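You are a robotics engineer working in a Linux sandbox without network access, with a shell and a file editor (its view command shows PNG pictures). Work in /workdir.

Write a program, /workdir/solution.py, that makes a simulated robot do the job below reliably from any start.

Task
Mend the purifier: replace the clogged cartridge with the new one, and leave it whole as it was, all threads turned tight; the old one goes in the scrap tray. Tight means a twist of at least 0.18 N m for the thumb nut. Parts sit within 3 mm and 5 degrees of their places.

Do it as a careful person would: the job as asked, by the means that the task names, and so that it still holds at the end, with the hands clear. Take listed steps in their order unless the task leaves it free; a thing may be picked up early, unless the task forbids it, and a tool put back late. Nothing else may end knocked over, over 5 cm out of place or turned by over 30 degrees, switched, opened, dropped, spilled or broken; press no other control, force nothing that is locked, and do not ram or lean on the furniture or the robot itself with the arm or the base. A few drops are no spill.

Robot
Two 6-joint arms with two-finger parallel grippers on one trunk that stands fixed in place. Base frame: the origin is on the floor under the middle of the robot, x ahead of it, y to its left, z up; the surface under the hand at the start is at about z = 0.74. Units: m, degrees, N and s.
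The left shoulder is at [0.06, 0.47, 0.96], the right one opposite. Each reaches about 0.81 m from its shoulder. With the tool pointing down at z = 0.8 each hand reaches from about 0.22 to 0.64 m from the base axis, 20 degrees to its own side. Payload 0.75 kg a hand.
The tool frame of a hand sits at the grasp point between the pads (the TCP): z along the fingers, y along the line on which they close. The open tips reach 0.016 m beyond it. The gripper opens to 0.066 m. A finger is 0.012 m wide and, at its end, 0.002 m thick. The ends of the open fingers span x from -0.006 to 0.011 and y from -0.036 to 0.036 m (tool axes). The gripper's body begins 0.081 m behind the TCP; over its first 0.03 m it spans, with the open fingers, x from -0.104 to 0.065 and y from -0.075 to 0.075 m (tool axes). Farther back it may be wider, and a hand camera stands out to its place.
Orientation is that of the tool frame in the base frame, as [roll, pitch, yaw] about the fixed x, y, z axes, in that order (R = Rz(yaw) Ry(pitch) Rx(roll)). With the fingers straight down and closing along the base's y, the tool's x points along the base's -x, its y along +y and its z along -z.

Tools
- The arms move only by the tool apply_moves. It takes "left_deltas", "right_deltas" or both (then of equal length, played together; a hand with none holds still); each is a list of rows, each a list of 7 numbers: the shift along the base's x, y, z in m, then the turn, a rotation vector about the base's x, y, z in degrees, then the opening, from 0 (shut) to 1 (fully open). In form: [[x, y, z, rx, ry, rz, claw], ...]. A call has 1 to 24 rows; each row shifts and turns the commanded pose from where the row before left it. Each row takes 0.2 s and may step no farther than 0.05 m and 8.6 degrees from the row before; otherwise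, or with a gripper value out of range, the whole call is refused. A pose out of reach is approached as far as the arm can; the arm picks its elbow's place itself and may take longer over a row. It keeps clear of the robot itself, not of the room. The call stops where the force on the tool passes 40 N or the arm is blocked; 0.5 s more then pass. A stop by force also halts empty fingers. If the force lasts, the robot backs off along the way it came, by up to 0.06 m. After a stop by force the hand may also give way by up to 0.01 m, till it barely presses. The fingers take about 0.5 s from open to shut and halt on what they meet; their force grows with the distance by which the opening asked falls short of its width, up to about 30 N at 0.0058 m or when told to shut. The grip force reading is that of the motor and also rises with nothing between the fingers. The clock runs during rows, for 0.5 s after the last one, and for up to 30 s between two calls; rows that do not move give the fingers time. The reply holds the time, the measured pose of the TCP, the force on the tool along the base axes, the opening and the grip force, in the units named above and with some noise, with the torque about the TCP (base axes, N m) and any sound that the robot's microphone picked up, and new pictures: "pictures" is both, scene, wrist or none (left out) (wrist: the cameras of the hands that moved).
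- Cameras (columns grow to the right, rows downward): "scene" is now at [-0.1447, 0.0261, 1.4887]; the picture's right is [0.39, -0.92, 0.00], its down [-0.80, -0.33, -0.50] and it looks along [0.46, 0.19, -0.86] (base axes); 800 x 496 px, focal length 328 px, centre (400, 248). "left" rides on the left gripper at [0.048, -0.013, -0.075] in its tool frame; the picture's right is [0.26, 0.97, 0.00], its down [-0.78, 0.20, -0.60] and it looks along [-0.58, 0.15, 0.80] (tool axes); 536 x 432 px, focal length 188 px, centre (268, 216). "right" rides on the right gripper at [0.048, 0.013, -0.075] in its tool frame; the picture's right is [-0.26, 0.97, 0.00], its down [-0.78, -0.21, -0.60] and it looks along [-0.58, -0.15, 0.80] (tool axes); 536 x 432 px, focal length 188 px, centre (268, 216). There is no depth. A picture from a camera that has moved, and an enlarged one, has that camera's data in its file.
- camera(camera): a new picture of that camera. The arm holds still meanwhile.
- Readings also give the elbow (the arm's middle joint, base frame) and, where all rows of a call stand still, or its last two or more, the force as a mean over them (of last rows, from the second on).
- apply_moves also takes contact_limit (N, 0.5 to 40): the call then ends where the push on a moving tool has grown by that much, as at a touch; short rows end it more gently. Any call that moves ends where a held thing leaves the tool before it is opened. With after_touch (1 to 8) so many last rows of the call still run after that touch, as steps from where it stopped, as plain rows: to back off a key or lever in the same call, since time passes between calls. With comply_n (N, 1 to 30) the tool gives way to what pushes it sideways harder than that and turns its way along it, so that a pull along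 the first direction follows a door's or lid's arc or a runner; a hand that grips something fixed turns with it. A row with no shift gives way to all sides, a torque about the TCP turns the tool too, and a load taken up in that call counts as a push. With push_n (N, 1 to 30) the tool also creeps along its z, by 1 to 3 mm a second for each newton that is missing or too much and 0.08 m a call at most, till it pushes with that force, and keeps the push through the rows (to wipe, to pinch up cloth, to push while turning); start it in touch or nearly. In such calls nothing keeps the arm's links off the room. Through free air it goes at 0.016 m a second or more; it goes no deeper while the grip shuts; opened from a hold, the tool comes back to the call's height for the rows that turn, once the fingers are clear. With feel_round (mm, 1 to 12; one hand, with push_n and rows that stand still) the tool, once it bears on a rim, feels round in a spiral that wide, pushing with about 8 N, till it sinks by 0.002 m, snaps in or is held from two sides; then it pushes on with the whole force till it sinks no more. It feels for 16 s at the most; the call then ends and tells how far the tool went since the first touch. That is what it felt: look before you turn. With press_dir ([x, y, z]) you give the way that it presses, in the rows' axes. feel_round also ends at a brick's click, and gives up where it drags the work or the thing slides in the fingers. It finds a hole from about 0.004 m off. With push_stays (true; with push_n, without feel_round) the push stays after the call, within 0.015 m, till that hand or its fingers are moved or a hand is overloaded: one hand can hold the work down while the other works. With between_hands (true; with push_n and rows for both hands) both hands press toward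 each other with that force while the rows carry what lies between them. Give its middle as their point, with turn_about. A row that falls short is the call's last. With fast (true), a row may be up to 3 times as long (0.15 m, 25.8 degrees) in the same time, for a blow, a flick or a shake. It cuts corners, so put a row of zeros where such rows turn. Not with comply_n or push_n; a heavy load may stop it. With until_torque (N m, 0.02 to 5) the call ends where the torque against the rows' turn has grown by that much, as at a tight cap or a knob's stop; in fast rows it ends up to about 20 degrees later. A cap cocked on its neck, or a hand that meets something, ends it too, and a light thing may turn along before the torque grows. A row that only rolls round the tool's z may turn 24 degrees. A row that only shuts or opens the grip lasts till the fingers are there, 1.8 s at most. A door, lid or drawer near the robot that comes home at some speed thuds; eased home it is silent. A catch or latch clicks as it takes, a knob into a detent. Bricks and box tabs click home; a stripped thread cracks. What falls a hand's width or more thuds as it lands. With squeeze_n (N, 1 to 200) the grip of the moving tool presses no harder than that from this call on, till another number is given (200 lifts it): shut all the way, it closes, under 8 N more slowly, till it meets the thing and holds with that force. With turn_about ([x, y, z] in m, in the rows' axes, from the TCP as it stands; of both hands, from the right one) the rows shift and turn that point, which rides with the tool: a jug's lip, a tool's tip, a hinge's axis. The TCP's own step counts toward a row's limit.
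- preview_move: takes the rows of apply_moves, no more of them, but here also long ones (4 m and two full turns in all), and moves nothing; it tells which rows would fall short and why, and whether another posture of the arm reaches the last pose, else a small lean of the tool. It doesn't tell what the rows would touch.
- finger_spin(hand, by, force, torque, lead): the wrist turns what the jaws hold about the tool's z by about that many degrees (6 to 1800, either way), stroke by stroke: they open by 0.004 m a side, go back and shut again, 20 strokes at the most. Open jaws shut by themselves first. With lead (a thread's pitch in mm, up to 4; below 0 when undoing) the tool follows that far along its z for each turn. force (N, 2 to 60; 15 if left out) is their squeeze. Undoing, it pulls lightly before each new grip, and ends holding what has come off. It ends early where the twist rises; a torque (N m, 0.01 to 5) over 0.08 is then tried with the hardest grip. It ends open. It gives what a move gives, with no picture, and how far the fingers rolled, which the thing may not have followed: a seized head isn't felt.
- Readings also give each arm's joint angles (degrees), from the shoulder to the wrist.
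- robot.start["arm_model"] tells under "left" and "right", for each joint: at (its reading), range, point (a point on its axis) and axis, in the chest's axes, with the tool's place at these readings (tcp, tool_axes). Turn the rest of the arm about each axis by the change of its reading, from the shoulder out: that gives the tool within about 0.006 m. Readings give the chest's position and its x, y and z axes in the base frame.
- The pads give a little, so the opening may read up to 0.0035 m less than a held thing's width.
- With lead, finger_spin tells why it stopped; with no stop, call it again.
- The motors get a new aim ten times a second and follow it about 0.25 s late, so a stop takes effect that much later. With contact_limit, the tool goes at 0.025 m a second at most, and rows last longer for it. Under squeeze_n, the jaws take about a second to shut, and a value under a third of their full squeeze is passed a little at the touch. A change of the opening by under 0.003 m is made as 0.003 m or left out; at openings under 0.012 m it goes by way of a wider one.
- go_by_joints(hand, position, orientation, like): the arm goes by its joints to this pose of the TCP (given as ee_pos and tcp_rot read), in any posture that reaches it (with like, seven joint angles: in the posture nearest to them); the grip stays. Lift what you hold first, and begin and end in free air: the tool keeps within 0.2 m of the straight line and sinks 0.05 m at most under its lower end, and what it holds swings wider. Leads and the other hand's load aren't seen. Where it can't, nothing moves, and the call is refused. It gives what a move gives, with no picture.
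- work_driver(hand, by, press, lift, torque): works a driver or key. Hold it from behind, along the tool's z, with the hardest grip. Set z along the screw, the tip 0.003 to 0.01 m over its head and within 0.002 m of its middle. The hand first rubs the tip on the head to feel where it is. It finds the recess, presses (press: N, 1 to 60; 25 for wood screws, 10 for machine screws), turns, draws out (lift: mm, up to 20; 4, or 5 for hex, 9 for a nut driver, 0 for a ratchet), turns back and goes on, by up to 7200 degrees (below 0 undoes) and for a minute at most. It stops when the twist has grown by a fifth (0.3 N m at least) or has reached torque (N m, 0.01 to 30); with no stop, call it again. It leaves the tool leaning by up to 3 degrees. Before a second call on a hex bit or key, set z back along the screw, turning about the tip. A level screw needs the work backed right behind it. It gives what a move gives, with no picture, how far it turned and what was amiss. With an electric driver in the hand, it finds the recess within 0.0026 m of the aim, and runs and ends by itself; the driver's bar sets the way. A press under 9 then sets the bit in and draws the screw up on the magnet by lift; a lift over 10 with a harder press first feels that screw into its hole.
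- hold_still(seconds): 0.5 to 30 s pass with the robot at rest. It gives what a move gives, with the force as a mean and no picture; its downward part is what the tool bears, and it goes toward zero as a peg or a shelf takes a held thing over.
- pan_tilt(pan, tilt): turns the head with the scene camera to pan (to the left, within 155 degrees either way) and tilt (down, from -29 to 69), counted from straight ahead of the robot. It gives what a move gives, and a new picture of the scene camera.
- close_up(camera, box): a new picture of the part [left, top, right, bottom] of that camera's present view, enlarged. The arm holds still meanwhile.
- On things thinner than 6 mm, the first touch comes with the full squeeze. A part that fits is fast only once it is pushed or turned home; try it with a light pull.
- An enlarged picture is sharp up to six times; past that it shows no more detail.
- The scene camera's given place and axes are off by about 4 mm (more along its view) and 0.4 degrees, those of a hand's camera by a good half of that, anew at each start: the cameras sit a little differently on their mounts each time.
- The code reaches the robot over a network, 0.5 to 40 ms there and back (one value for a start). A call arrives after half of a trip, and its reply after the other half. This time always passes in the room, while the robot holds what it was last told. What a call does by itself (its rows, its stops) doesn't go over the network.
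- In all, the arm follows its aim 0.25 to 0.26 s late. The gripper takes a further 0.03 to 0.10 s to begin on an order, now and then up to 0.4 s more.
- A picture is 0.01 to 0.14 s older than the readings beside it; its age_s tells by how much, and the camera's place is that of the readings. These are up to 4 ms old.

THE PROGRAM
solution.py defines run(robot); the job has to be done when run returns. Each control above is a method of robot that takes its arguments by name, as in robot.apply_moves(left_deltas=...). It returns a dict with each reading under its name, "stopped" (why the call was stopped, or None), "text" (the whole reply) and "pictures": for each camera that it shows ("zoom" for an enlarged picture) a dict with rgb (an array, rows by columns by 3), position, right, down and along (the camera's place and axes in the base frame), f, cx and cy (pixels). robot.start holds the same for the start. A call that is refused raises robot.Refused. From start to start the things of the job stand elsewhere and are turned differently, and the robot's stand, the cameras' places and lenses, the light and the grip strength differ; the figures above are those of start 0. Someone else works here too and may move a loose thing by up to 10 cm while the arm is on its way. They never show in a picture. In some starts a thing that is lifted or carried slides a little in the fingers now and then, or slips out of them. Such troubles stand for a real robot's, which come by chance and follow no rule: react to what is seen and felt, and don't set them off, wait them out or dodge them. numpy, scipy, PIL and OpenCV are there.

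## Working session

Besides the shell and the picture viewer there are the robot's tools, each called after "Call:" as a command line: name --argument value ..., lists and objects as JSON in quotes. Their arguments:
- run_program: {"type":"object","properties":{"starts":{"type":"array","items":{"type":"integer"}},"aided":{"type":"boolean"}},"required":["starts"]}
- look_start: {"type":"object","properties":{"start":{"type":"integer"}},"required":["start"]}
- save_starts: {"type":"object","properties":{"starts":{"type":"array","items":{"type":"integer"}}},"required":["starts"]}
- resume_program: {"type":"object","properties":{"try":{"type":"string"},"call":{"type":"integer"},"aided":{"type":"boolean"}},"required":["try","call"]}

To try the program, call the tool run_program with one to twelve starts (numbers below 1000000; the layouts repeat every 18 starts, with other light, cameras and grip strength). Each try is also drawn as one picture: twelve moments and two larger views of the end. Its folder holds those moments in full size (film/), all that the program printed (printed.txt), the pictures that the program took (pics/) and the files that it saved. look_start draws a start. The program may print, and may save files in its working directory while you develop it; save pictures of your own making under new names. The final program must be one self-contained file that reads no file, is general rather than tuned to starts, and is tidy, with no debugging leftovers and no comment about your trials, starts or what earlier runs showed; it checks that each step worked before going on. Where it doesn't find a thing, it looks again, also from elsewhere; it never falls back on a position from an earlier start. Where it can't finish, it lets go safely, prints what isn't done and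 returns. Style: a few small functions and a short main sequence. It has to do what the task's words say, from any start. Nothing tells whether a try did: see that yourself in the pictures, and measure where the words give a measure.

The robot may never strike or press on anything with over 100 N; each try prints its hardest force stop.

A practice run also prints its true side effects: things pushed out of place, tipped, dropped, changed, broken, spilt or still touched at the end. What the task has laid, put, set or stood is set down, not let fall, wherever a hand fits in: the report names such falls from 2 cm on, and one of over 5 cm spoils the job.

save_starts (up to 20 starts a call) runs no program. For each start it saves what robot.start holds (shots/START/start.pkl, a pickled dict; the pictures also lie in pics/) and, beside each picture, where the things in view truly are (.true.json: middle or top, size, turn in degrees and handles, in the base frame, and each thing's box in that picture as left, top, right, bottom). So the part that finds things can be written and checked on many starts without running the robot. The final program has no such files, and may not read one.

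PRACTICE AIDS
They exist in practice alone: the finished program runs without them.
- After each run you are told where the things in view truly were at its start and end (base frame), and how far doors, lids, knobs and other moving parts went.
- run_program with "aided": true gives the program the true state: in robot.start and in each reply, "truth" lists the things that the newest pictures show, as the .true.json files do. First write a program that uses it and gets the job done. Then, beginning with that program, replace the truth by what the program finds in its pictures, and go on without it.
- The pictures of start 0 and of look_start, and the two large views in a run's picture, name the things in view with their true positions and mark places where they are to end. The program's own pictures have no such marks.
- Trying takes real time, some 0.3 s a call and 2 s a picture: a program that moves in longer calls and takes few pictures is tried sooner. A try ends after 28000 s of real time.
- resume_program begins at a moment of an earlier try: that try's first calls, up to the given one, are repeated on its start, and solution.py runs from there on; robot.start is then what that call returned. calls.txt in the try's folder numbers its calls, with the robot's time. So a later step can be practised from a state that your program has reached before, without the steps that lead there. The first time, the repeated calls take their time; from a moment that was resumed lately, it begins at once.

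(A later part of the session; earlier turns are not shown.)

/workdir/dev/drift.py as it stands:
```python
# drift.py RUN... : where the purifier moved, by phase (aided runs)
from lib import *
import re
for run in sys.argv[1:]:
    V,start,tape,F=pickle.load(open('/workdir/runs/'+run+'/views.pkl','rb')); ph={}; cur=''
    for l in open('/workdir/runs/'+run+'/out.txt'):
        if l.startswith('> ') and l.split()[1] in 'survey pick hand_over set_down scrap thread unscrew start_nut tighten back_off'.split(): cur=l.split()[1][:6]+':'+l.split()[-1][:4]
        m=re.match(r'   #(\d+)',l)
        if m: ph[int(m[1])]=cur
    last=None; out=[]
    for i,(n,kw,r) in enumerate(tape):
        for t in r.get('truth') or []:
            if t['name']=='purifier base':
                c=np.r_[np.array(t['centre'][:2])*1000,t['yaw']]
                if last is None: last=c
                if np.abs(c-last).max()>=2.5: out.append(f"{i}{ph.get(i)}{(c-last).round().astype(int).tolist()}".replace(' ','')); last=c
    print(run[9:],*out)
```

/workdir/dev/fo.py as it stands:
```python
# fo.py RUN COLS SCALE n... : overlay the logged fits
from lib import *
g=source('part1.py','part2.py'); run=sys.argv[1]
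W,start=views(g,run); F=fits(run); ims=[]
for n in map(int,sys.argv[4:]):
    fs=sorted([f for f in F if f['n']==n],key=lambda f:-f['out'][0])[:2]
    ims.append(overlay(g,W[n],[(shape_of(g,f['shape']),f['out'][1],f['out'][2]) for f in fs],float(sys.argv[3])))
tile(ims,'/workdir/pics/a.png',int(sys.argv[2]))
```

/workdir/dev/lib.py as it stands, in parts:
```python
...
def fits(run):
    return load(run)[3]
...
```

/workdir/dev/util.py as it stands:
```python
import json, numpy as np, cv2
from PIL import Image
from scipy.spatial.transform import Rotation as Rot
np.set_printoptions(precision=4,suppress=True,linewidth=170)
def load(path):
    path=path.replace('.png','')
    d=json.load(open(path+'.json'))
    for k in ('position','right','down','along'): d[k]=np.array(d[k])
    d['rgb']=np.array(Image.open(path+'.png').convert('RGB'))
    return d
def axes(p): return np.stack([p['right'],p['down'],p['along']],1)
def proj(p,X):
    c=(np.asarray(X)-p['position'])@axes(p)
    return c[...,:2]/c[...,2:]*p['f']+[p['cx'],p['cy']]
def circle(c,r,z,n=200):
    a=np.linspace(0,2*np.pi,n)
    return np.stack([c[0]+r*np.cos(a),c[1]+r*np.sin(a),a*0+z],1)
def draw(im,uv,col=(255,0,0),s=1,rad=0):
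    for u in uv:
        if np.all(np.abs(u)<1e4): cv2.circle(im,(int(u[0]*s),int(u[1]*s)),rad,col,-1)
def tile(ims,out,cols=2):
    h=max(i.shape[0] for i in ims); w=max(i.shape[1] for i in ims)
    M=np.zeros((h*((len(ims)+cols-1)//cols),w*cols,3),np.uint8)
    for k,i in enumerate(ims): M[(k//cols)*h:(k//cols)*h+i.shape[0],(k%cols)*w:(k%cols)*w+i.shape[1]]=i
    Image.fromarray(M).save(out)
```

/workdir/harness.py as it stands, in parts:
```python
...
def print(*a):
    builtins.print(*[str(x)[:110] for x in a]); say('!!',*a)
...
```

```bash
cd /workdir && n=$(grep -n "> start_nut" runs/019_start137/out.txt | head -1 | cut -d: -f1); tail -n +$n runs/019_start137/out.txt | head -130 | cut -c1-210
```

```text
> start_nut  thumb nut
> over_rod   
   #595 t=696.7 l p=[489.3, 330.9, 185.9] F=[0.2, -1.1, -3.6] Mz=-0.04 j4=85.0 j7=-2.6 w=0.026     
   #596 t=697.5 l p=[489.4, 330.9, 186.0] F=[1.9, 0.2, -1.2] Mz=0.0 j4=85.0 j7=-2.6 w=0.026 {'position': [0.4978931914696236, 0.32399191783889103, 0.9342281901600166], 'like': [19.8, 22.6, 0.0, 85.0, -3.3, 71.7
   #597 t=702.4 l p=[348.7, 28.4, 186.1] F=[-3.5, 5.1, -0.8] Mz=-0.03 j4=58.7 j7=155.1 w=0.026     
> see_held left
   #598 close_up 
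      fit@598 q=0.58 moved=[1.7, -0.4, 1.5] at=[350.3, 29.0, 166.3] axis=[3.3, -11.4, 999.9]
< see_held ([-1.5, 0.3, 19.7], [8.1, 0.6, -1000.0])
   #599 close_up 
      fit@599 q=0.75 moved=[3.7, -1.2, 0.2] at=[353.6, 28.5, 0.6] axis=[-7.7, -5.7, 1000.0]
   #600 t=703.7 l p=[352.6, 25.6, 175.7] F=[0.5, -1.3, 1.3] Mz=0.01 j4=59.2 j7=155.1 w=0.026     
   #601 close_up 
      fit@601 q=0.72 moved=[1.0, 0.3, 0.1] at=[353.6, 28.0, 0.7] axis=[-7.9, -5.2, 1000.0]
   #602 t=705.0 l p=[353.4, 25.6, 170.0] F=[1.9, -4.1, 0.5] Mz=0.01 j4=60.3 j7=154.8 w=0.026     
< over_rod ([0.2, -0.7, 149.6], [('purifier base', [0.352, 0.019, 0.811], -73.0, 0), ('new cartridge', [0.35, 0.026, 0.8], -47.0, 0), ('thumb nut', [0.352, 0.025, 0.897], -35.0, 1)])
   #603 t=705.9 l p=[352.6, 26.5, 168.2] F=[3.7, -5.0, 0.5] Mz=0.05 j4=60.7 j7=154.8 w=0.026     
   #604 t=706.8 l p=[353.1, 26.9, 168.3] F=[-0.4, 0.5, -2.5] Mz=0.0 j4=60.7 j7=154.6 w=0.026     
   #605 t=707.7 l p=[353.6, 26.4, 168.5] F=[1.5, -4.3, -0.9] Mz=0.04 j4=60.7 j7=154.6 w=0.026     
> lower left   
   #606 t=708.6 l p=[353.7, 28.0, 163.4] F=[-4.2, 5.7, -1.6] Mz=0.0 j4=60.7 j7=155.2 w=0.026     
   #607 t=709.5 l p=[354.5, 26.5, 163.2] F=[3.3, -6.1, -0.8] Mz=0.02 j4=60.7 j7=154.9 w=0.026     
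   #608 t=710.4 l p=[354.5, 26.2, 162.1] F=[3.9, -5.2, 3.4] Mz=0.01 j4=61.0 j7=154.8 w=0.026     
   #609 t=711.3 l p=[354.5, 26.0, 161.9] F=[-2.3, 3.1, 8.3] Mz=0.0 j4=61.2 j7=154.8 w=0.026     
< lower (-0.5, [352.6, 27.4, 142.7], [-1.5, 0.3, 19.7])
   #610 t=716.6 l p=[348.1, 21.0, 161.7] F=[-2.7, -0.2, 9.4] Mz=0.09 j4=60.9 j7=-122.3 w=0.026     
   #611 t=717.7 l p=[348.0, 20.6, 161.6] F=[-2.2, -0.4, 9.9] Mz=0.06 j4=60.9 j7=-157.3 w=0.026     
> comes_away left
   #612 t=718.6 l p=[348.3, 20.9, 161.7] F=[3.5, -6.2, -0.8] Mz=-0.03 j4=60.9 j7=-157.5 w=0.026     
   #613 t=719.5 l p=[348.4, 21.0, 161.9] F=[3.5, -6.1, -0.4] Mz=-0.03 j4=60.9 j7=-157.4 w=0.026     
   #614 t=720.4 l p=[348.5, 21.0, 162.1] F=[3.4, -4.4, -2.0] Mz=0.0 j4=61.0 j7=-157.4 w=0.026     
   #615 t=721.4 l p=[348.2, 21.6, 162.4] F=[1.5, -2.5, -3.0] Mz=-0.02 j4=60.9 j7=-157.3 w=0.026     
   #616 t=722.3 l p=[348.2, 21.6, 162.8] F=[2.8, -3.3, -1.7] Mz=-0.05 j4=60.9 j7=-157.3 w=0.026     
   #617 t=723.2 l p=[347.7, 22.3, 163.9] F=[0.3, 0.2, -2.8] Mz=0.01 j4=60.8 j7=-157.3 w=0.026     
   #618 t=724.1 l p=[347.7, 22.4, 164.4] F=[-0.3, -0.2, -3.2] Mz=-0.01 j4=60.8 j7=-157.3 w=0.026     
   #619 t=725.0 l p=[347.5, 22.4, 165.2] F=[0.3, -1.0, -3.9] Mz=0.01 j4=60.6 j7=-157.3 w=0.026     
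   #620 t=725.9 l p=[349.2, 20.4, 161.7] F=[0.8, -1.0, 5.8] Mz=0.01 j4=60.8 j7=-157.2 w=0.026     
< comes_away False
   #621 t=726.8 l p=[349.1, 20.5, 161.8] F=[-2.8, 4.4, 2.3] Mz=-0.04 j4=60.7 j7=-157.2 w=0.026     
   #622 t=727.7 l p=[349.2, 20.5, 159.9] F=[-1.2, 3.8, 0.4] Mz=0.02 j4=60.7 j7=-157.2 w=0.043 {'squeeze_n': 200}    
> tighten 
> grip_nut  
   #623 t=731.0 l p=[348.4, 21.5, 157.2] F=[-0.5, 1.5, 0.4] Mz=-0.01 j4=61.2 j7=157.4 w=0.043     
   #624 close_up 
      fit@624 q=0.70 moved=[0.8, 0.7, 0.3] at=[353.4, 28.0, 0.9] axis=[-8.9, -6.6, 999.9]
   #625 close_up 
      fit@625 q=0.28 moved=[-4.4, -2.4, -4.4] at=[347.8, 24.7, 135.6] axis=[0.1, -0.0, 1000.0]
   #626 t=732.5 l p=[352.2, 28.6, 157.3] F=[3.7, -5.6, -0.9] Mz=0.04 j4=61.3 j7=155.2 w=0.043     
   #627 t=733.4 l p=[351.7, 30.0, 161.6] F=[0.0, 0.5, -2.7] Mz=-0.02 j4=60.7 j7=155.0 w=0.043     
   #628 t=734.3 l p=[352.9, 28.4, 163.0] F=[1.2, -0.7, -2.0] Mz=0.01 j4=60.5 j7=155.0 w=0.043     
   #629 t=735.2 l p=[352.8, 28.0, 165.0] F=[3.0, -5.6, -1.6] Mz=-0.02 j4=60.5 j7=155.0 w=0.043     
   #630 t=736.1 l p=[352.8, 28.8, 163.7] F=[2.3, -3.2, -1.7] Mz=-0.04 j4=60.8 j7=155.0 w=0.043     
   #631 t=737.5 l p=[352.3, 29.3, 164.0] F=[2.0, -1.9, -1.9] Mz=0.0 j4=60.8 j7=155.0 w=0.0 {'squeeze_n': 200}    
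!! Mishap: the fingers missed the thumb nut
> back_off  left
   #632 t=738.5 l p=[352.5, 28.7, 161.6] F=[4.6, -7.4, 0.0] Mz=0.05 j4=61.3 j7=155.0 w=0.0451 {'squeeze_n': 200}    
   #633 t=740.6 l p=[351.8, 29.1, 209.8] F=[0.2, -0.6, -2.5] Mz=-0.02 j4=54.1 j7=154.6 w=0.0451     
> back_off  right
> tighten 
> grip_nut  
> hover_over_nut 
   #634 t=741.8 l p=[352.0, 28.9, 210.4] F=[0.5, -0.4, -1.8] Mz=0.0 j4=54.1 j7=154.6 w=0.0421 {'squeeze_n': 200}    
   #635 t=747.1 l p=[353.2, 27.2, 213.2] F=[-2.0, 2.4, -0.1] Mz=0.02 j4=53.0 j7=9.0 w=0.0421     
   #636 t=748.6 l p=[352.9, 27.6, 213.4] F=[-5.0, 5.7, -1.4] Mz=0.01 j4=53.0 j7=-3.0 w=0.0421     
   #637 close_up 
      fit@637 q=0.74 moved=[-1.4, 2.9, -0.3] at=[350.8, 30.0, 0.7] axis=[-6.7, 0.8, 1000.0]
   #638 t=750.5 l p=[351.1, 29.0, 174.5] F=[2.1, -2.6, 1.0] Mz=0.01 j4=60.5 j7=-2.8 w=0.0421     
   #639 t=751.8 l p=[350.8, 27.6, 165.2] F=[0.8, -1.0, 1.2] Mz=0.06 j4=61.7 j7=-2.8 w=0.0421     
   #640 t=753.7 l p=[349.7, 28.4, 162.3] F=[-0.6, 0.9, -0.1] Mz=-0.01 j4=61.9 j7=157.3 w=0.0421     
   #641 close_up 
      fit@641 q=0.72 moved=[3.5, -1.7, 0.2] at=[353.5, 28.5, 0.8] axis=[-8.9, -6.4, 999.9]
   #642 close_up 
      fit@642 q=0.31 moved=[-4.5, -2.0, -4.3] at=[347.8, 25.6, 135.6] axis=[-0.1, 0.2, 1000.0]
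   #643 t=754.8 l p=[348.8, 31.1, 162.3] F=[0.5, 0.2, -0.2] Mz=-0.01 j4=62.0 j7=157.6 w=0.0421     
   #644 t=755.7 l p=[351.3, 30.0, 162.1] F=[-2.6, 3.1, 0.3] Mz=0.01 j4=62.0 j7=157.5 w=0.0421     
   #645 t=756.6 l p=[352.0, 28.8, 161.0] F=[-3.3, 6.4, 0.6] Mz=0.01 j4=61.6 j7=157.5 w=0.0421     
   #646 t=757.5 l p=[352.5, 28.3, 161.3] F=[1.5, -1.7, 0.4] Mz=0.02 j4=61.6 j7=157.5 w=0.0421     
   #647 t=758.9 l p=[351.7, 28.2, 161.2] F=[-2.4, 3.4, -1.1] Mz=-0.03 j4=61.6 j7=157.6 w=0.0 {'squeeze_n': 200}    
!! Mishap: the fingers missed the thumb nut
> back_off  left
   #648 t=759.9 l p=[352.1, 28.1, 163.5] F=[0.1, -0.9, -0.4] Mz=0.01 j4=61.2 j7=157.6 w=0.0455 {'squeeze_n': 200}    
   #649 t=762.0 l p=[351.6, 29.5, 209.2] F=[1.0, -1.2, -2.5] Mz=0.01 j4=55.0 j7=157.5 w=0.0455     
> back_off  right
> find  purifier
   #650 t=762.8 l p=[352.3, 28.7, 208.9] F=[2.4, -4.5, 0.8] Mz=-0.04 j4=55.0 j7=157.5 w=0.0455 {'position': [0.35183037299621966, 0.018935886421444947, 0.9583720459663615], 'like': [58.2, 37.8, 0.0, 55.0, -3.0,
   #651 t=768.1 l p=[342.7, 42.7, 300.8] F=[-3.8, 6.9, -3.3] Mz=0.02 j4=40.8 j7=9.8 w=0.0455     
   #652 t=769.6 l p=[341.6, 43.4, 307.0] F=[-2.7, 5.9, -2.6] Mz=0.02 j4=39.6 j7=-2.7 w=0.0455     
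   #653 camera 
   #654 close_up 
      fit@654 q=0.83 moved=[1.2, 0.1, -5.8] at=[351.2, 30.1, 0.2] axis=[-16.3, 5.7, 999.8]
< find (array([0.3512, 0.0301, 0.7402]), array([-0.0163,  0.0057,  0.9998]))
> tighten 
> grip_nut  
> hover_over_nut 
   #655 t=772.1 l p=[341.3, 43.8, 308.9] F=[-3.8, 6.6, -2.1] Mz=-0.05 j4=39.1 j7=-2.7 w=0.0426 {'squeeze_n': 200}    
   #656 t=772.8 l p=[341.5, 43.5, 308.3] F=[3.4, -4.7, 2.2] Mz=0.03 j4=39.2 j7=-2.7 w=0.0426 {'position': [0.3405398664619418, 0.03522601312766513, 1.0577603618580618], 'like': [58.4, 35.9, 0.0, 39.1, -3.2, 103
   #657 t=774.5 l p=[351.4, 28.9, 211.5] F=[0.5, -1.3, 1.8] Mz=0.01 j4=54.8 j7=-2.9 w=0.0426     
   #658 close_up 
      fit@658 q=0.75 moved=[-0.6, 0.0, 0.2] at=[350.6, 30.2, 0.5] axis=[-6.6, 0.5, 1000.0]
   #659 t=776.4 l p=[351.5, 28.7, 175.7] F=[0.9, -1.3, 1.7] Mz=-0.02 j4=60.0 j7=-2.6 w=0.0426     
   #660 t=777.7 l p=[351.5, 28.7, 162.5] F=[1.0, -0.6, 2.6] Mz=0.02 j4=62.0 j7=-2.7 w=0.0426     
   #661 t=779.6 l p=[350.3, 29.1, 158.0] F=[1.5, -2.2, 0.7] Mz=0.0 j4=62.2 j7=157.4 w=0.0426     
   #662 close_up 
      fit@662 q=0.72 moved=[3.8, -2.2, -0.1] at=[353.6, 28.1, 0.4] axis=[-9.1, -6.2, 999.9]
   #663 close_up 
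      fit@663 q=0.28 moved=[-4.1, -3.5, -3.2] at=[348.3, 23.8, 136.2] axis=[-0.1, 0.1, 1000.0]
   #664 t=781.2 l p=[349.8, 30.8, 158.5] F=[0.8, -0.7, -0.7] Mz=0.01 j4=62.1 j7=155.4 w=0.0426     
   #665 t=782.1 l p=[351.5, 28.2, 163.3] F=[-0.9, 0.2, -2.2] Mz=-0.02 j4=61.2 j7=155.0 w=0.0426     
   #666 t=783.0 l p=[351.9, 27.1, 161.9] F=[2.0, -2.9, -1.5] Mz=-0.02 j4=61.5 j7=154.9 w=0.0426     
   #667 t=783.9 l p=[351.5, 28.7, 160.6] F=[3.8, -6.9, -0.1] Mz=0.02 j4=61.8 j7=154.9 w=0.0426     
   #668 t=784.8 l p=[350.8, 30.3, 160.7] F=[-1.2, 0.8, -2.4] Mz=-0.02 j4=61.8 j7=155.0 w=0.0426     
   #669 t=785.7 l p=[351.7, 31.1, 161.1] F=[1.8, -1.9, -1.1] Mz=0.03 j4=61.8 j7=154.7 w=0.0 {'squeeze_n': 200}    
!! Mishap: the fingers missed the thumb nut
> back_off  left
   #670 t=786.8 l p=[351.7, 30.8, 161.4] F=[0.7, -2.8, -1.0] Mz=-0.01 j4=61.8 j7=154.7 w=0.0453 {'squeeze_n': 200}    
   #671 t=788.9 l p=[351.0, 32.7, 208.2] F=[-1.2, -1.2, -3.8] Mz=0.03 j4=55.6 j7=154.5 w=0.0453     
> back_off  right
> find  purifier
   #672 t=794.2 l p=[342.9, 45.3, 299.7] F=[-4.6, 5.9, -3.4] Mz=-0.04 j4=42.0 j7=9.2 w=0.0453     
   #673 t=795.7 l p=[342.7, 45.8, 309.0] F=[-4.1, 6.8, -3.5] Mz=-0.03 j4=40.0 j7=-3.3 w=0.0453     
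   #674 camera 
   #675 close_up 
      fit@675 q=0.84 moved=[1.0, 0.0, -6.0] at=[351.0, 30.0, 0.0] axis=[-9.6, 4.9, 999.9]
< find (array([0.351, 0.03 , 0.74 ]), array([-0.0096,  0.0049,  0.9999]))
   #676 t=797.7 l p=[342.5, 46.0, 309.1] F=[0.6, -1.7, 0.6] Mz=0.0 j4=40.0 j7=-3.3 w=0.0453 {'position': [0.34173589478429134, 0.03837529209160742, 1.0577268400546016], 'like': [58.1, 35.3, 0.0, 40.0, -3.1, 103
   #677 t=799.6 l p=[353.2, 28.9, 180.6] F=[-0.2, -1.2, 2.5] Mz=-0.02 j4=58.9 j7=12.0 w=0.0453     
   #678 close_up 
      fit@678 q=0.76 moved=[-0.4, -0.2, 0.3] at=[350.7, 29.9, 0.4] axis=[-7.8, 0.6, 1000.0]
   #679 close_up 
      fit@679 q=0.25 moved=[-5.4, -5.0, 1.4] at=[344.3, 24.9, 140.7] axis=[0.1, 0.0, 1000.0]
```

```bash
cd /workdir/dev && python fo.py 019_start137 2 1.4 598 601 624 637; grep -h "calibrate" ../runs/019_start137/out.txt; for d in ../runs/019_* ../runs/014_*; do python - $d <<'E'
import sys,re
out=[];cur=None
for l in open(sys.argv[1]+'/out.txt'):
    if l.startswith('> comes_away'): cur=[]
    elif l.startswith('< comes_away'):
        r=l.split()[2]; c=cur if r=='True' else cur[:-1]
        out.append(f"{r[0]}{len(c)}:{min(x[1] for x in c):.0f}N,{c[-1][0]-c[0][0]:.1f}"); cur=None
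    elif cur is not None:
        m=re.search(r'p=\[.*?, .*?, (.*?)\] F=\[.*?, .*?, (.*?)\]',l)
        if m: cur.append((float(m[1]),float(m[2])))
print(sys.argv[1][8:],*out)
E
done
```

```text
> calibrate_camera left
< calibrate_camera [5.6, -1.1, -1.0]
> calibrate_camera right
< calibrate_camera [0.6, -1.2, 4.8]
> calibrate  right
< calibrate (array([0.3618, 0.0279, 0.7402]), array([ 0.0001,  0.1287, -0.4271, -0.0777, -1.6425, -1.6486]))
> calibrate  left
< calibrate (array([0.3399, 0.0242, 0.7399]), array([ 0.0028, -0.4819,  0.2999,  3.1231,  1.6852,  2.8471]))
019_start126 T7:-3N,6.4 F2:-10N,0.2
019_start129 F1:-8N,0.0 F1:-11N,0.0 T5:-4N,6.7 F1:-11N,0.0
019_start131 F1:-11N,0.0 T5:-4N,6.3 F1:-12N,0.0
019_start132 F2:-8N,0.0 T7:-3N,6.7 F2:-13N,0.1
019_start133 F1:-8N,0.0 F1:-13N,0.0 T8:-3N,6.7 F1:-12N,0.0
019_start134 F2:-10N,0.0 T6:-3N,6.2 F2:-9N,0.0
019_start136 T6:-4N,5.1 F1:-8N,0.0
019_start137 F1:-10N,0.0 F3:-8N,0.0 T8:-4N,7.0 F8:-4N,3.5
019_start138 F1:-8N,0.0 F8:-3N,5.1 T5:-2N,5.7 T4:-2N,1.5 T5:-3N,7.4 F3:-11N,0.0
019_start139 F1:-11N,0.0 T7:-3N,6.1 F1:-11N,0.0
019_start140 F2:-10N,0.0 T5:-4N,6.0 F1:-7N,0.0
019_start141 F2:-13N,-0.1 F2:-11N,0.1 T6:-3N,6.4 T5:-4N,5.9 T4:-1N,3.3 F2:-13N,0.4
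014_start120 F2:-8N,0.2 F1:-7N,0.0 T3:-2N,4.1 T6:-2N,5.8 T5:-2N,7.3 F1:-11N,0.0
014_start121 F1:-14N,0.0 T5:-2N,2.6 F1:-12N,0.0
014_start122 F1:-8N,0.0 T2:-2N,4.6 F1:-13N,0.0
014_start123 F3:-11N,-0.1 T3:-2N,3.2 F2:-12N,-0.1
014_start124 F2:-8N,0.1 T7:-3N,5.7 T5:-3N,6.3 F1:-12N,0.0
014_start125 T1:-1N,0.0 F1:-15N,0.0 T5:-3N,7.1 T3:-3N,4.0 T4:-7N,5.9 F1:-10N,0.0
014_start127 F1:-9N,0.0 F1:-9N,0.0 T4:-4N,3.6 T5:-3N,3.9 T1:-2N,0.0 F1:-12N,0.0
014_start128 T4:-2N,4.7 T4:-3N,3.7 F1:-14N,0.0
014_start130 T5:-3N,14.1 F5:-10N,1.1
014_start134 T1:-2N,0.0 T7:-3N,6.8 F1:-11N,0.0
014_start135 F1:-13N,0.0 T5:-4N,5.6 T4:-2N,2.8 T5:-2N,2.1 T5:-3N,1.7 T7:-3N,8.0 T5:-3N,5.7 T5:-2N,5.8 T6:-4N,9.3 T3:-3N,5.4 T5:-4N,5.5 T6:-3N,6.0 F2:-9N,0.1
014_start137 F2:-9N,0.0 T5:-4N,5.3
```

View /workdir/pics/a.png

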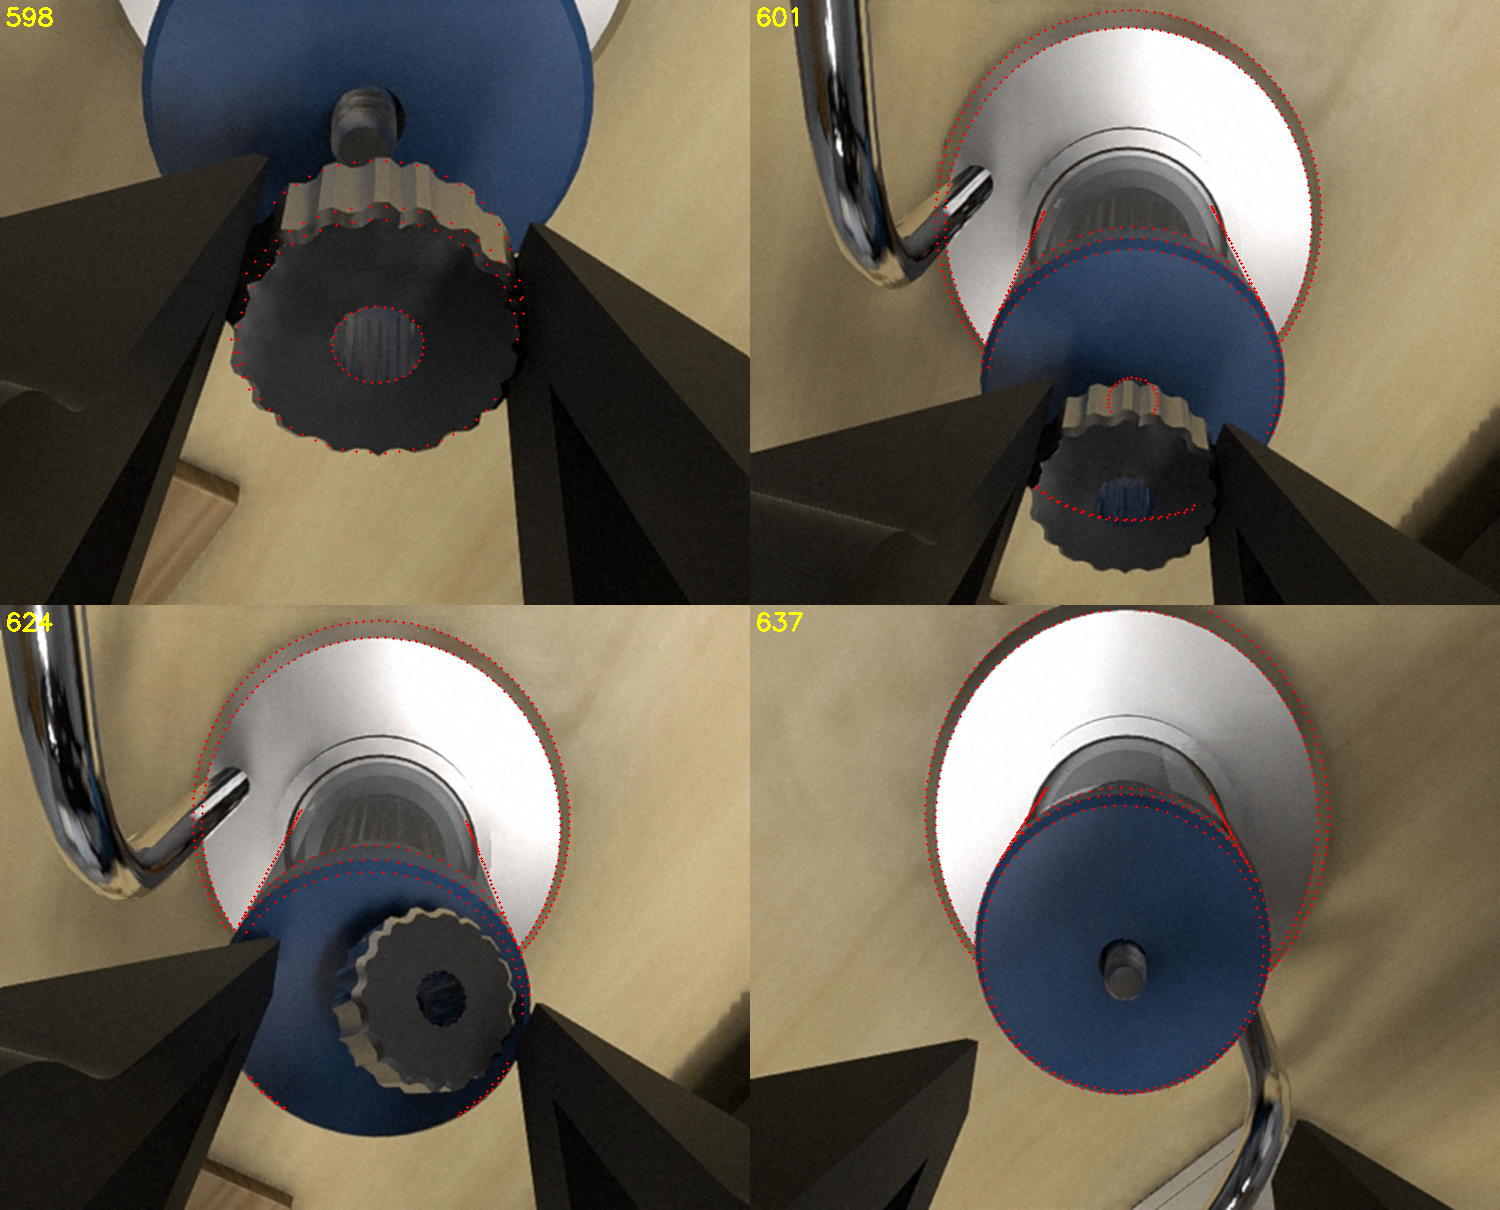

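```bash
cd /workdir/dev && cat gaps.py; python gaps.py $(cd ../runs; ls -d 019_*) | cut -c1-700; python drift.py $(cd ../runs; ls -d 019_*) | cut -c1-400; cat > qs.py <<'E'
# qs.py RUN... : fit qualities by shape and reach (lowest few)
from lib import *
import collections
acc=collections.defaultdict(list)
for run in sys.argv[1:]:
    F=fits(run); cnt=collections.Counter(f['n'] for f in F)
    for f in F:
        if cnt[f['n']]>1: continue
        s=f['shape'][0]; key=(len(s),round(s[:,0].max()*1000),round(s[:,2].max()*1000),f['args'][0],f['cover'] is not None)
        acc[key].append((round(float(f['out'][0]),2),run[9:]+':'+str(f['n'])))
for k,v in sorted(acc.items()):
    v.sort(); print(k,len(v),'med',v[len(v)//2][0],*[f'{q}@{w}' for q,w in v[:5]])
E
python qs.py $(cd ../runs; ls -d 019_*)
```

```text
import re,sys
for run in sys.argv[1:]:
    L=open('/workdir/runs/'+run+'/out.txt').read().replace('np.float64','').replace('np.float32','').split('\n'); ctx=''; out=[]
    for l in L:
        if l.startswith('< calibrate_camera'): out.append('cam'+re.sub(r'(\d\.\d\d)\d+',r'\1',l[19:]).replace(' ',''))
        if l.startswith(('> thread','> set_down','> start_nut')): ctx=l.split()[1][:3]+(l.split()[2][:3] if 'thread' in l else '')
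        elif l.startswith('< lower'): out.append(ctx+':'+l[9:].split(',')[0])
    print(run[9:],*out)
126 cam[3.7,-0.6,0.7] cam[0.5,-1.6,-0.3] set:5.3 set:1.0 set:0.6 set:0.9 set:-0.0 thrnew:97.2 thrnew:44.4 thrnew:45.0 thrnew:44.5 thrnew:44.9 thrnew:44.8 thrnew:44.7 thrnew:45.1 thrnew:44.7 thrnew:44.9 thrnew:44.9 thrnew:44.7 thrnew:44.8 thrnew:44.9 thrnew:1.0 thrcen:50.9 thrcen:0.2 thrcar:42.6 thrcar:-0.6 thrhou:7.4 thrhou:1.9 sta:-0.6
129 cam[-0.0,-3.0,-5.2] cam[-0.6,0.2,1.7] set:0.3 set:1.3 set:0.3 set:0.8 set:0.4 thrnew:0.9 thrcen:0.6 thrcar:0.0 thrhou:0.9 sta:-2.5
131 cam[2.7,-2.4,-1.5] cam[-0.2,2.0,6.3] set:-1.4 set:0.1 set:-0.8 set:0.6 set:1.1 thrnew:44.6 thrnew:44.6 thrnew:0.4 thrcen:0.2 thrcar:-0.1 thrhou:0.8 sta:-1.2
132 cam[-0.9,0.8,-0.5] cam[1.8,1.3,-0.5] set:0.1 set:-0.4 set:0.9 set:-0.4 set:0.2 set:1.1 thrnew:44.2 thrnew:44.3 thrnew:0.3 thrcen:0.0 thrcar:-0.3 thrhou:0.1 sta:-3.6
133 cam[-1.8,-1.0,1.1] cam[0.3,-0.4,-1.6] set:-0.5 set:0.2 set:-0.6 set:0.2 set:-0.2 thrnew:0.2 thrcen:0.0 thrcar:0.0 thrhou:0.3 sta:0.2
134 cam[-0.6,0.2,0.9] cam[-2.9,-2.8,3.1] set:1.2 set:1.5 set:0.6 set:0.5 set:0.5 set:1.5 thrnew:-0.2 thrcen:0.4 thrcar:-0.6 thrhou:1.0 sta:-3.6
136 cam[-0.6,-1.0,-3.1] cam[1.8,1.7,0.9] set:-1.5 set:0.8 set:-0.2 set:0.4 set:-0.3 thrnew:0.3 thrcen:50.4 thrcen:4.1 thrcar:-0.1 thrhou:0.7 sta:-3.5
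137 cam[5.6,-1.1,-1.0] cam[0.6,-1.2,4.8] set:0.3 set:0.5 set:0.0 set:1.2 set:0.6 thrnew:0.7 thrcen:0.7 thrcar:0.1 thrhou:1.0 sta:-0.5
138 cam[0.9,1.6,2.1] cam[4.8,-0.4,-0.0] set:-2.0 set:0.1 set:-0.8 set:0.1 set:1.4 thrnew:0.6 thrcen:1.0 thrcar:-0.3 thrhou:0.2 sta:-1.3 sta:-1.3
139 cam[1.4,0.1,-1.8] cam[3.6,0.7,1.3] set:-0.2 set:0.7 set:0.6 set:0.7 set:1.7 thrnew:44.9 thrnew:44.7 thrnew:44.8 thrnew:44.6 thrnew:44.9 thrnew:44.8 thrnew:0.9 thrcen:50.4 thrcen:0.1 thrcar:41.8 thrcar:0.0 thrhou:0.3 sta:-2.6
140 cam[2.0,-1.8,1.4] cam[-1.9,-3.1,2.0] set:-2.0 set:-0.6 set:-0.9 set:0.1 set:-1.7 thrnew:0.4 thrcen:0.1 thrcar:28.2 thrcar:-0.6 thrhou:0.7 sta:0.0
141 cam[0.6,-1.1,3.7] cam[2.6,0.7,-0.1] set:-0.2 set:-1.0 set:0.6 set:-0.3 set:0.8 set:0.9 thrnew:0.2 thrcen:0.6 thrcar:0.2 thrhou:0.6 sta:-1.0 sta:-0.1 sta:-2.0
126 773tighte:tigh[2,-4,1]
129
131
132 725tighte:tigh[-2,-3,0]
133
134 664tighte:tigh[-6,-3,-6] 674tighte:tigh[-7,-2,-7] 686tighte:tigh[-3,0,-2]
136
137 122unscre:unsc[-1,-3,2]
138 722tighte:tigh[-1,-3,2]
139
140
141
(1, 17, 8, 0.004, False) 12 med 0.8 0.76@126:561 0.77@131:472 0.79@129:455 0.79@134:526 0.8@132:509
(1, 17, 8, 0.006, False) 39 med 0.83 0.74@138:451 0.75@126:272 0.76@131:269 0.77@138:300 0.78@126:530
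(1, 17, 8, 0.008, False) 12 med 0.91 0.79@138:310 0.84@132:319 0.84@141:341 0.85@136:276 0.88@126:284
(1, 17, 8, 0.025, False) 12 med 0.89 0.86@132:455 0.87@126:501 0.87@137:426 0.87@138:449 0.88@134:477
(1, 20, 22, 0.004, False) 12 med 0.85 0.77@134:581 0.81@131:525 0.82@126:624 0.83@133:544 0.84@132:565
(1, 20, 22, 0.006, False) 39 med 0.83 0.7@141:541 0.71@134:545 0.73@138:511 0.76@136:495 0.77@132:277
(1, 20, 22, 0.008, False) 12 med 0.9 0.85@132:290 0.85@138:283 0.88@141:311 0.89@126:253 0.89@131:248
(1, 20, 22, 0.025, False) 12 med 0.9 0.84@132:514 0.87@126:566 0.88@140:472 0.89@131:477 0.89@141:530
(2, 14, 15, 0.004, False) 164 med 0.59 0.25@137:679 0.28@137:625 0.28@137:663 0.31@137:642 0.39@126:96
(2, 14, 15, 0.006, False) 39 med 0.57 0.51@131:574 0.53@134:631 0.53@141:640 0.54@133:599 0.54@136:178
(2, 14, 15, 0.008, False) 12 med 0.53 0.51@137:192 0.53@126:194 0.53@129:180 0.53@133:199 0.53@134:249
(2, 14, 15, 0.025, False) 12 med 0.55 0.52@131:572 0.53@129:551 0.53@134:629 0.53@141:624 0.54@137:583
(2, 14, 15, 0.025, True) 96 med 0.31 0.0@137:822 0.05@137:809 0.07@137:721 0.07@137:818 0.12@137:774
(2, 29, 110, 0.004, False) 12 med 0.69 0.57@126:675 0.6@131:567 0.62@141:619 0.64@136:573 0.65@132:610
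(2, 29, 110, 0.006, False) 37 med 0.74 0.43@126:661 0.66@126:630 0.67@131:204 0.67@131:531 0.69@126:211
(2, 29, 110, 0.008, False) 12 med 0.7 0.6@126:223 0.65@131:216 0.67@132:257 0.67@138:256 0.68@133:232
(2, 29, 110, 0.025, False) 12 med 0.72 0.68@131:529 0.68@140:527 0.69@132:569 0.71@137:536 0.72@126:628
(3, 20, 60, 0.004, False) 12 med 0.75 0.66@126:496 0.68@131:419 0.72@132:450 0.72@138:444 0.74@134:472
(3, 20, 60, 0.005, False) 16 med 0.74 0.67@141:120 0.68@132:91 0.68@134:114 0.69@131:303 0.69@139:291
(3, 20, 60, 0.006, False) 66 med 0.72 0.53@136:350 0.55@141:409 0.56@137:359 0.59@132:103 0.59@136:319
(3, 20, 60, 0.008, False) 31 med 0.77 0.61@131:301 0.66@138:333 0.66@141:118 0.67@132:89 0.7@134:112
(3, 20, 60, 0.025, False) 16 med 0.78 0.26@140:76 0.71@126:342 0.72@132:362 0.73@131:339 0.75@138:368
(3, 20, 60, 0.04, False) 16 med 0.76 0.62@131:299 0.66@134:95 0.66@137:305 0.66@139:287 0.69@138:331
(4, 62, 142, 0.004, True) 24 med 0.87 0.78@132:380 0.78@132:382 0.83@133:376 0.83@133:378 0.83@138:384
(4, 62, 142, 0.008, True) 24 med 0.85 0.7@132:423 0.71@132:418 0.81@131:394 0.82@131:390 0.84@126:409
(4, 62, 142, 0.025, True) 12 med 0.87 0.77@132:378 0.82@138:382 0.84@133:374 0.84@136:351 0.85@126:357
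(5, 62, 142, 0.004, True) 24 med 0.88 0.72@132:475 0.73@132:473 0.79@138:465 0.81@138:463 0.82@136:435
(5, 62, 142, 0.006, False) 12 med 0.82 0.69@132:328 0.75@131:288 0.77@136:283 0.78@138:317 0.79@126:291
(5, 62, 142, 0.008, True) 3 med 0.86 0.83@136:448 0.86@126:531 0.89@139:470
(5, 62, 142, 0.025, False) 24 med 0.83 0.73@132:324 0.73@132:449 0.77@126:289 0.77@138:315 0.77@138:443
(5, 62, 142, 0.025, True) 12 med 0.87 0.76@132:471 0.81@138:461 0.83@136:433 0.85@126:517 0.87@131:436
(5, 62, 147, 0.025, False) 18 med 0.84 0.15@133:12 0.16@141:12 0.18@137:12 0.23@134:12 0.76@126:12
(6, 62, 142, 0.004, True) 24 med 0.87 0.76@132:532 0.76@132:534 0.81@138:514 0.82@136:498 0.82@136:500
(6, 62, 142, 0.006, False) 12 med 0.81 0.69@132:299 0.76@126:260 0.76@138:290 0.77@131:255 0.8@136:253
(6, 62, 142, 0.008, True) 3 med 0.9 0.87@126:595 0.9@139:535 0.9@140:504
(6, 62, 142, 0.025, False) 24 med 0.84 0.73@132:508 0.76@138:494 0.77@132:295 0.78@138:288 0.79@126:560
(6, 62, 142, 0.025, True) 12 med 0.87 0.77@132:530 0.8@138:512 0.83@133:510 0.83@136:496 0.85@126:578
(7, 62, 142, 0.004, True) 24 med 0.87 0.74@132:587 0.79@132:585 0.8@126:646 0.81@126:644 0.82@133:568
(7, 62, 142, 0.006, False) 12 med 0.86 0.72@132:266 0.8@138:263 0.81@136:224 0.82@131:223 0.85@126:230
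(7, 62, 142, 0.008, True) 1 med 0.81 0.81@126:662
(7, 62, 142, 0.025, False) 24 med 0.84 0.78@132:564 0.78@138:546 0.81@126:228 0.81@132:262 0.81@139:211
(7, 62, 142, 0.025, True) 12 med 0.89 0.81@132:583 0.82@126:642 0.84@136:546 0.84@138:563 0.86@133:564
(9, 62, 142, 0.004, True) 15 med 0.72 0.7@138:610 0.7@138:633 0.71@132:630 0.71@141:643 0.71@141:686
(9, 62, 142, 0.006, False) 12 med 0.77 0.71@126:201 0.72@131:190 0.73@138:232 0.75@132:231 0.75@141:264
(9, 62, 142, 0.025, False) 24 med 0.74 0.69@126:199 0.69@126:674 0.69@131:566 0.71@131:188 0.71@132:229
(9, 62, 142, 0.025, True) 15 med 0.75 0.72@138:631 0.73@132:628 0.73@138:608 0.74@126:697 0.74@141:663
(10, 62, 157, 0.008, False) 163 med 0.75 0.66@131:671 0.67@131:643 0.68@131:655 0.68@131:687 0.68@138:660
(10, 62, 157, 0.025, False) 16 med 0.75 0.69@126:79 0.71@138:73 0.72@131:79 0.73@132:118 0.73@136:74
```

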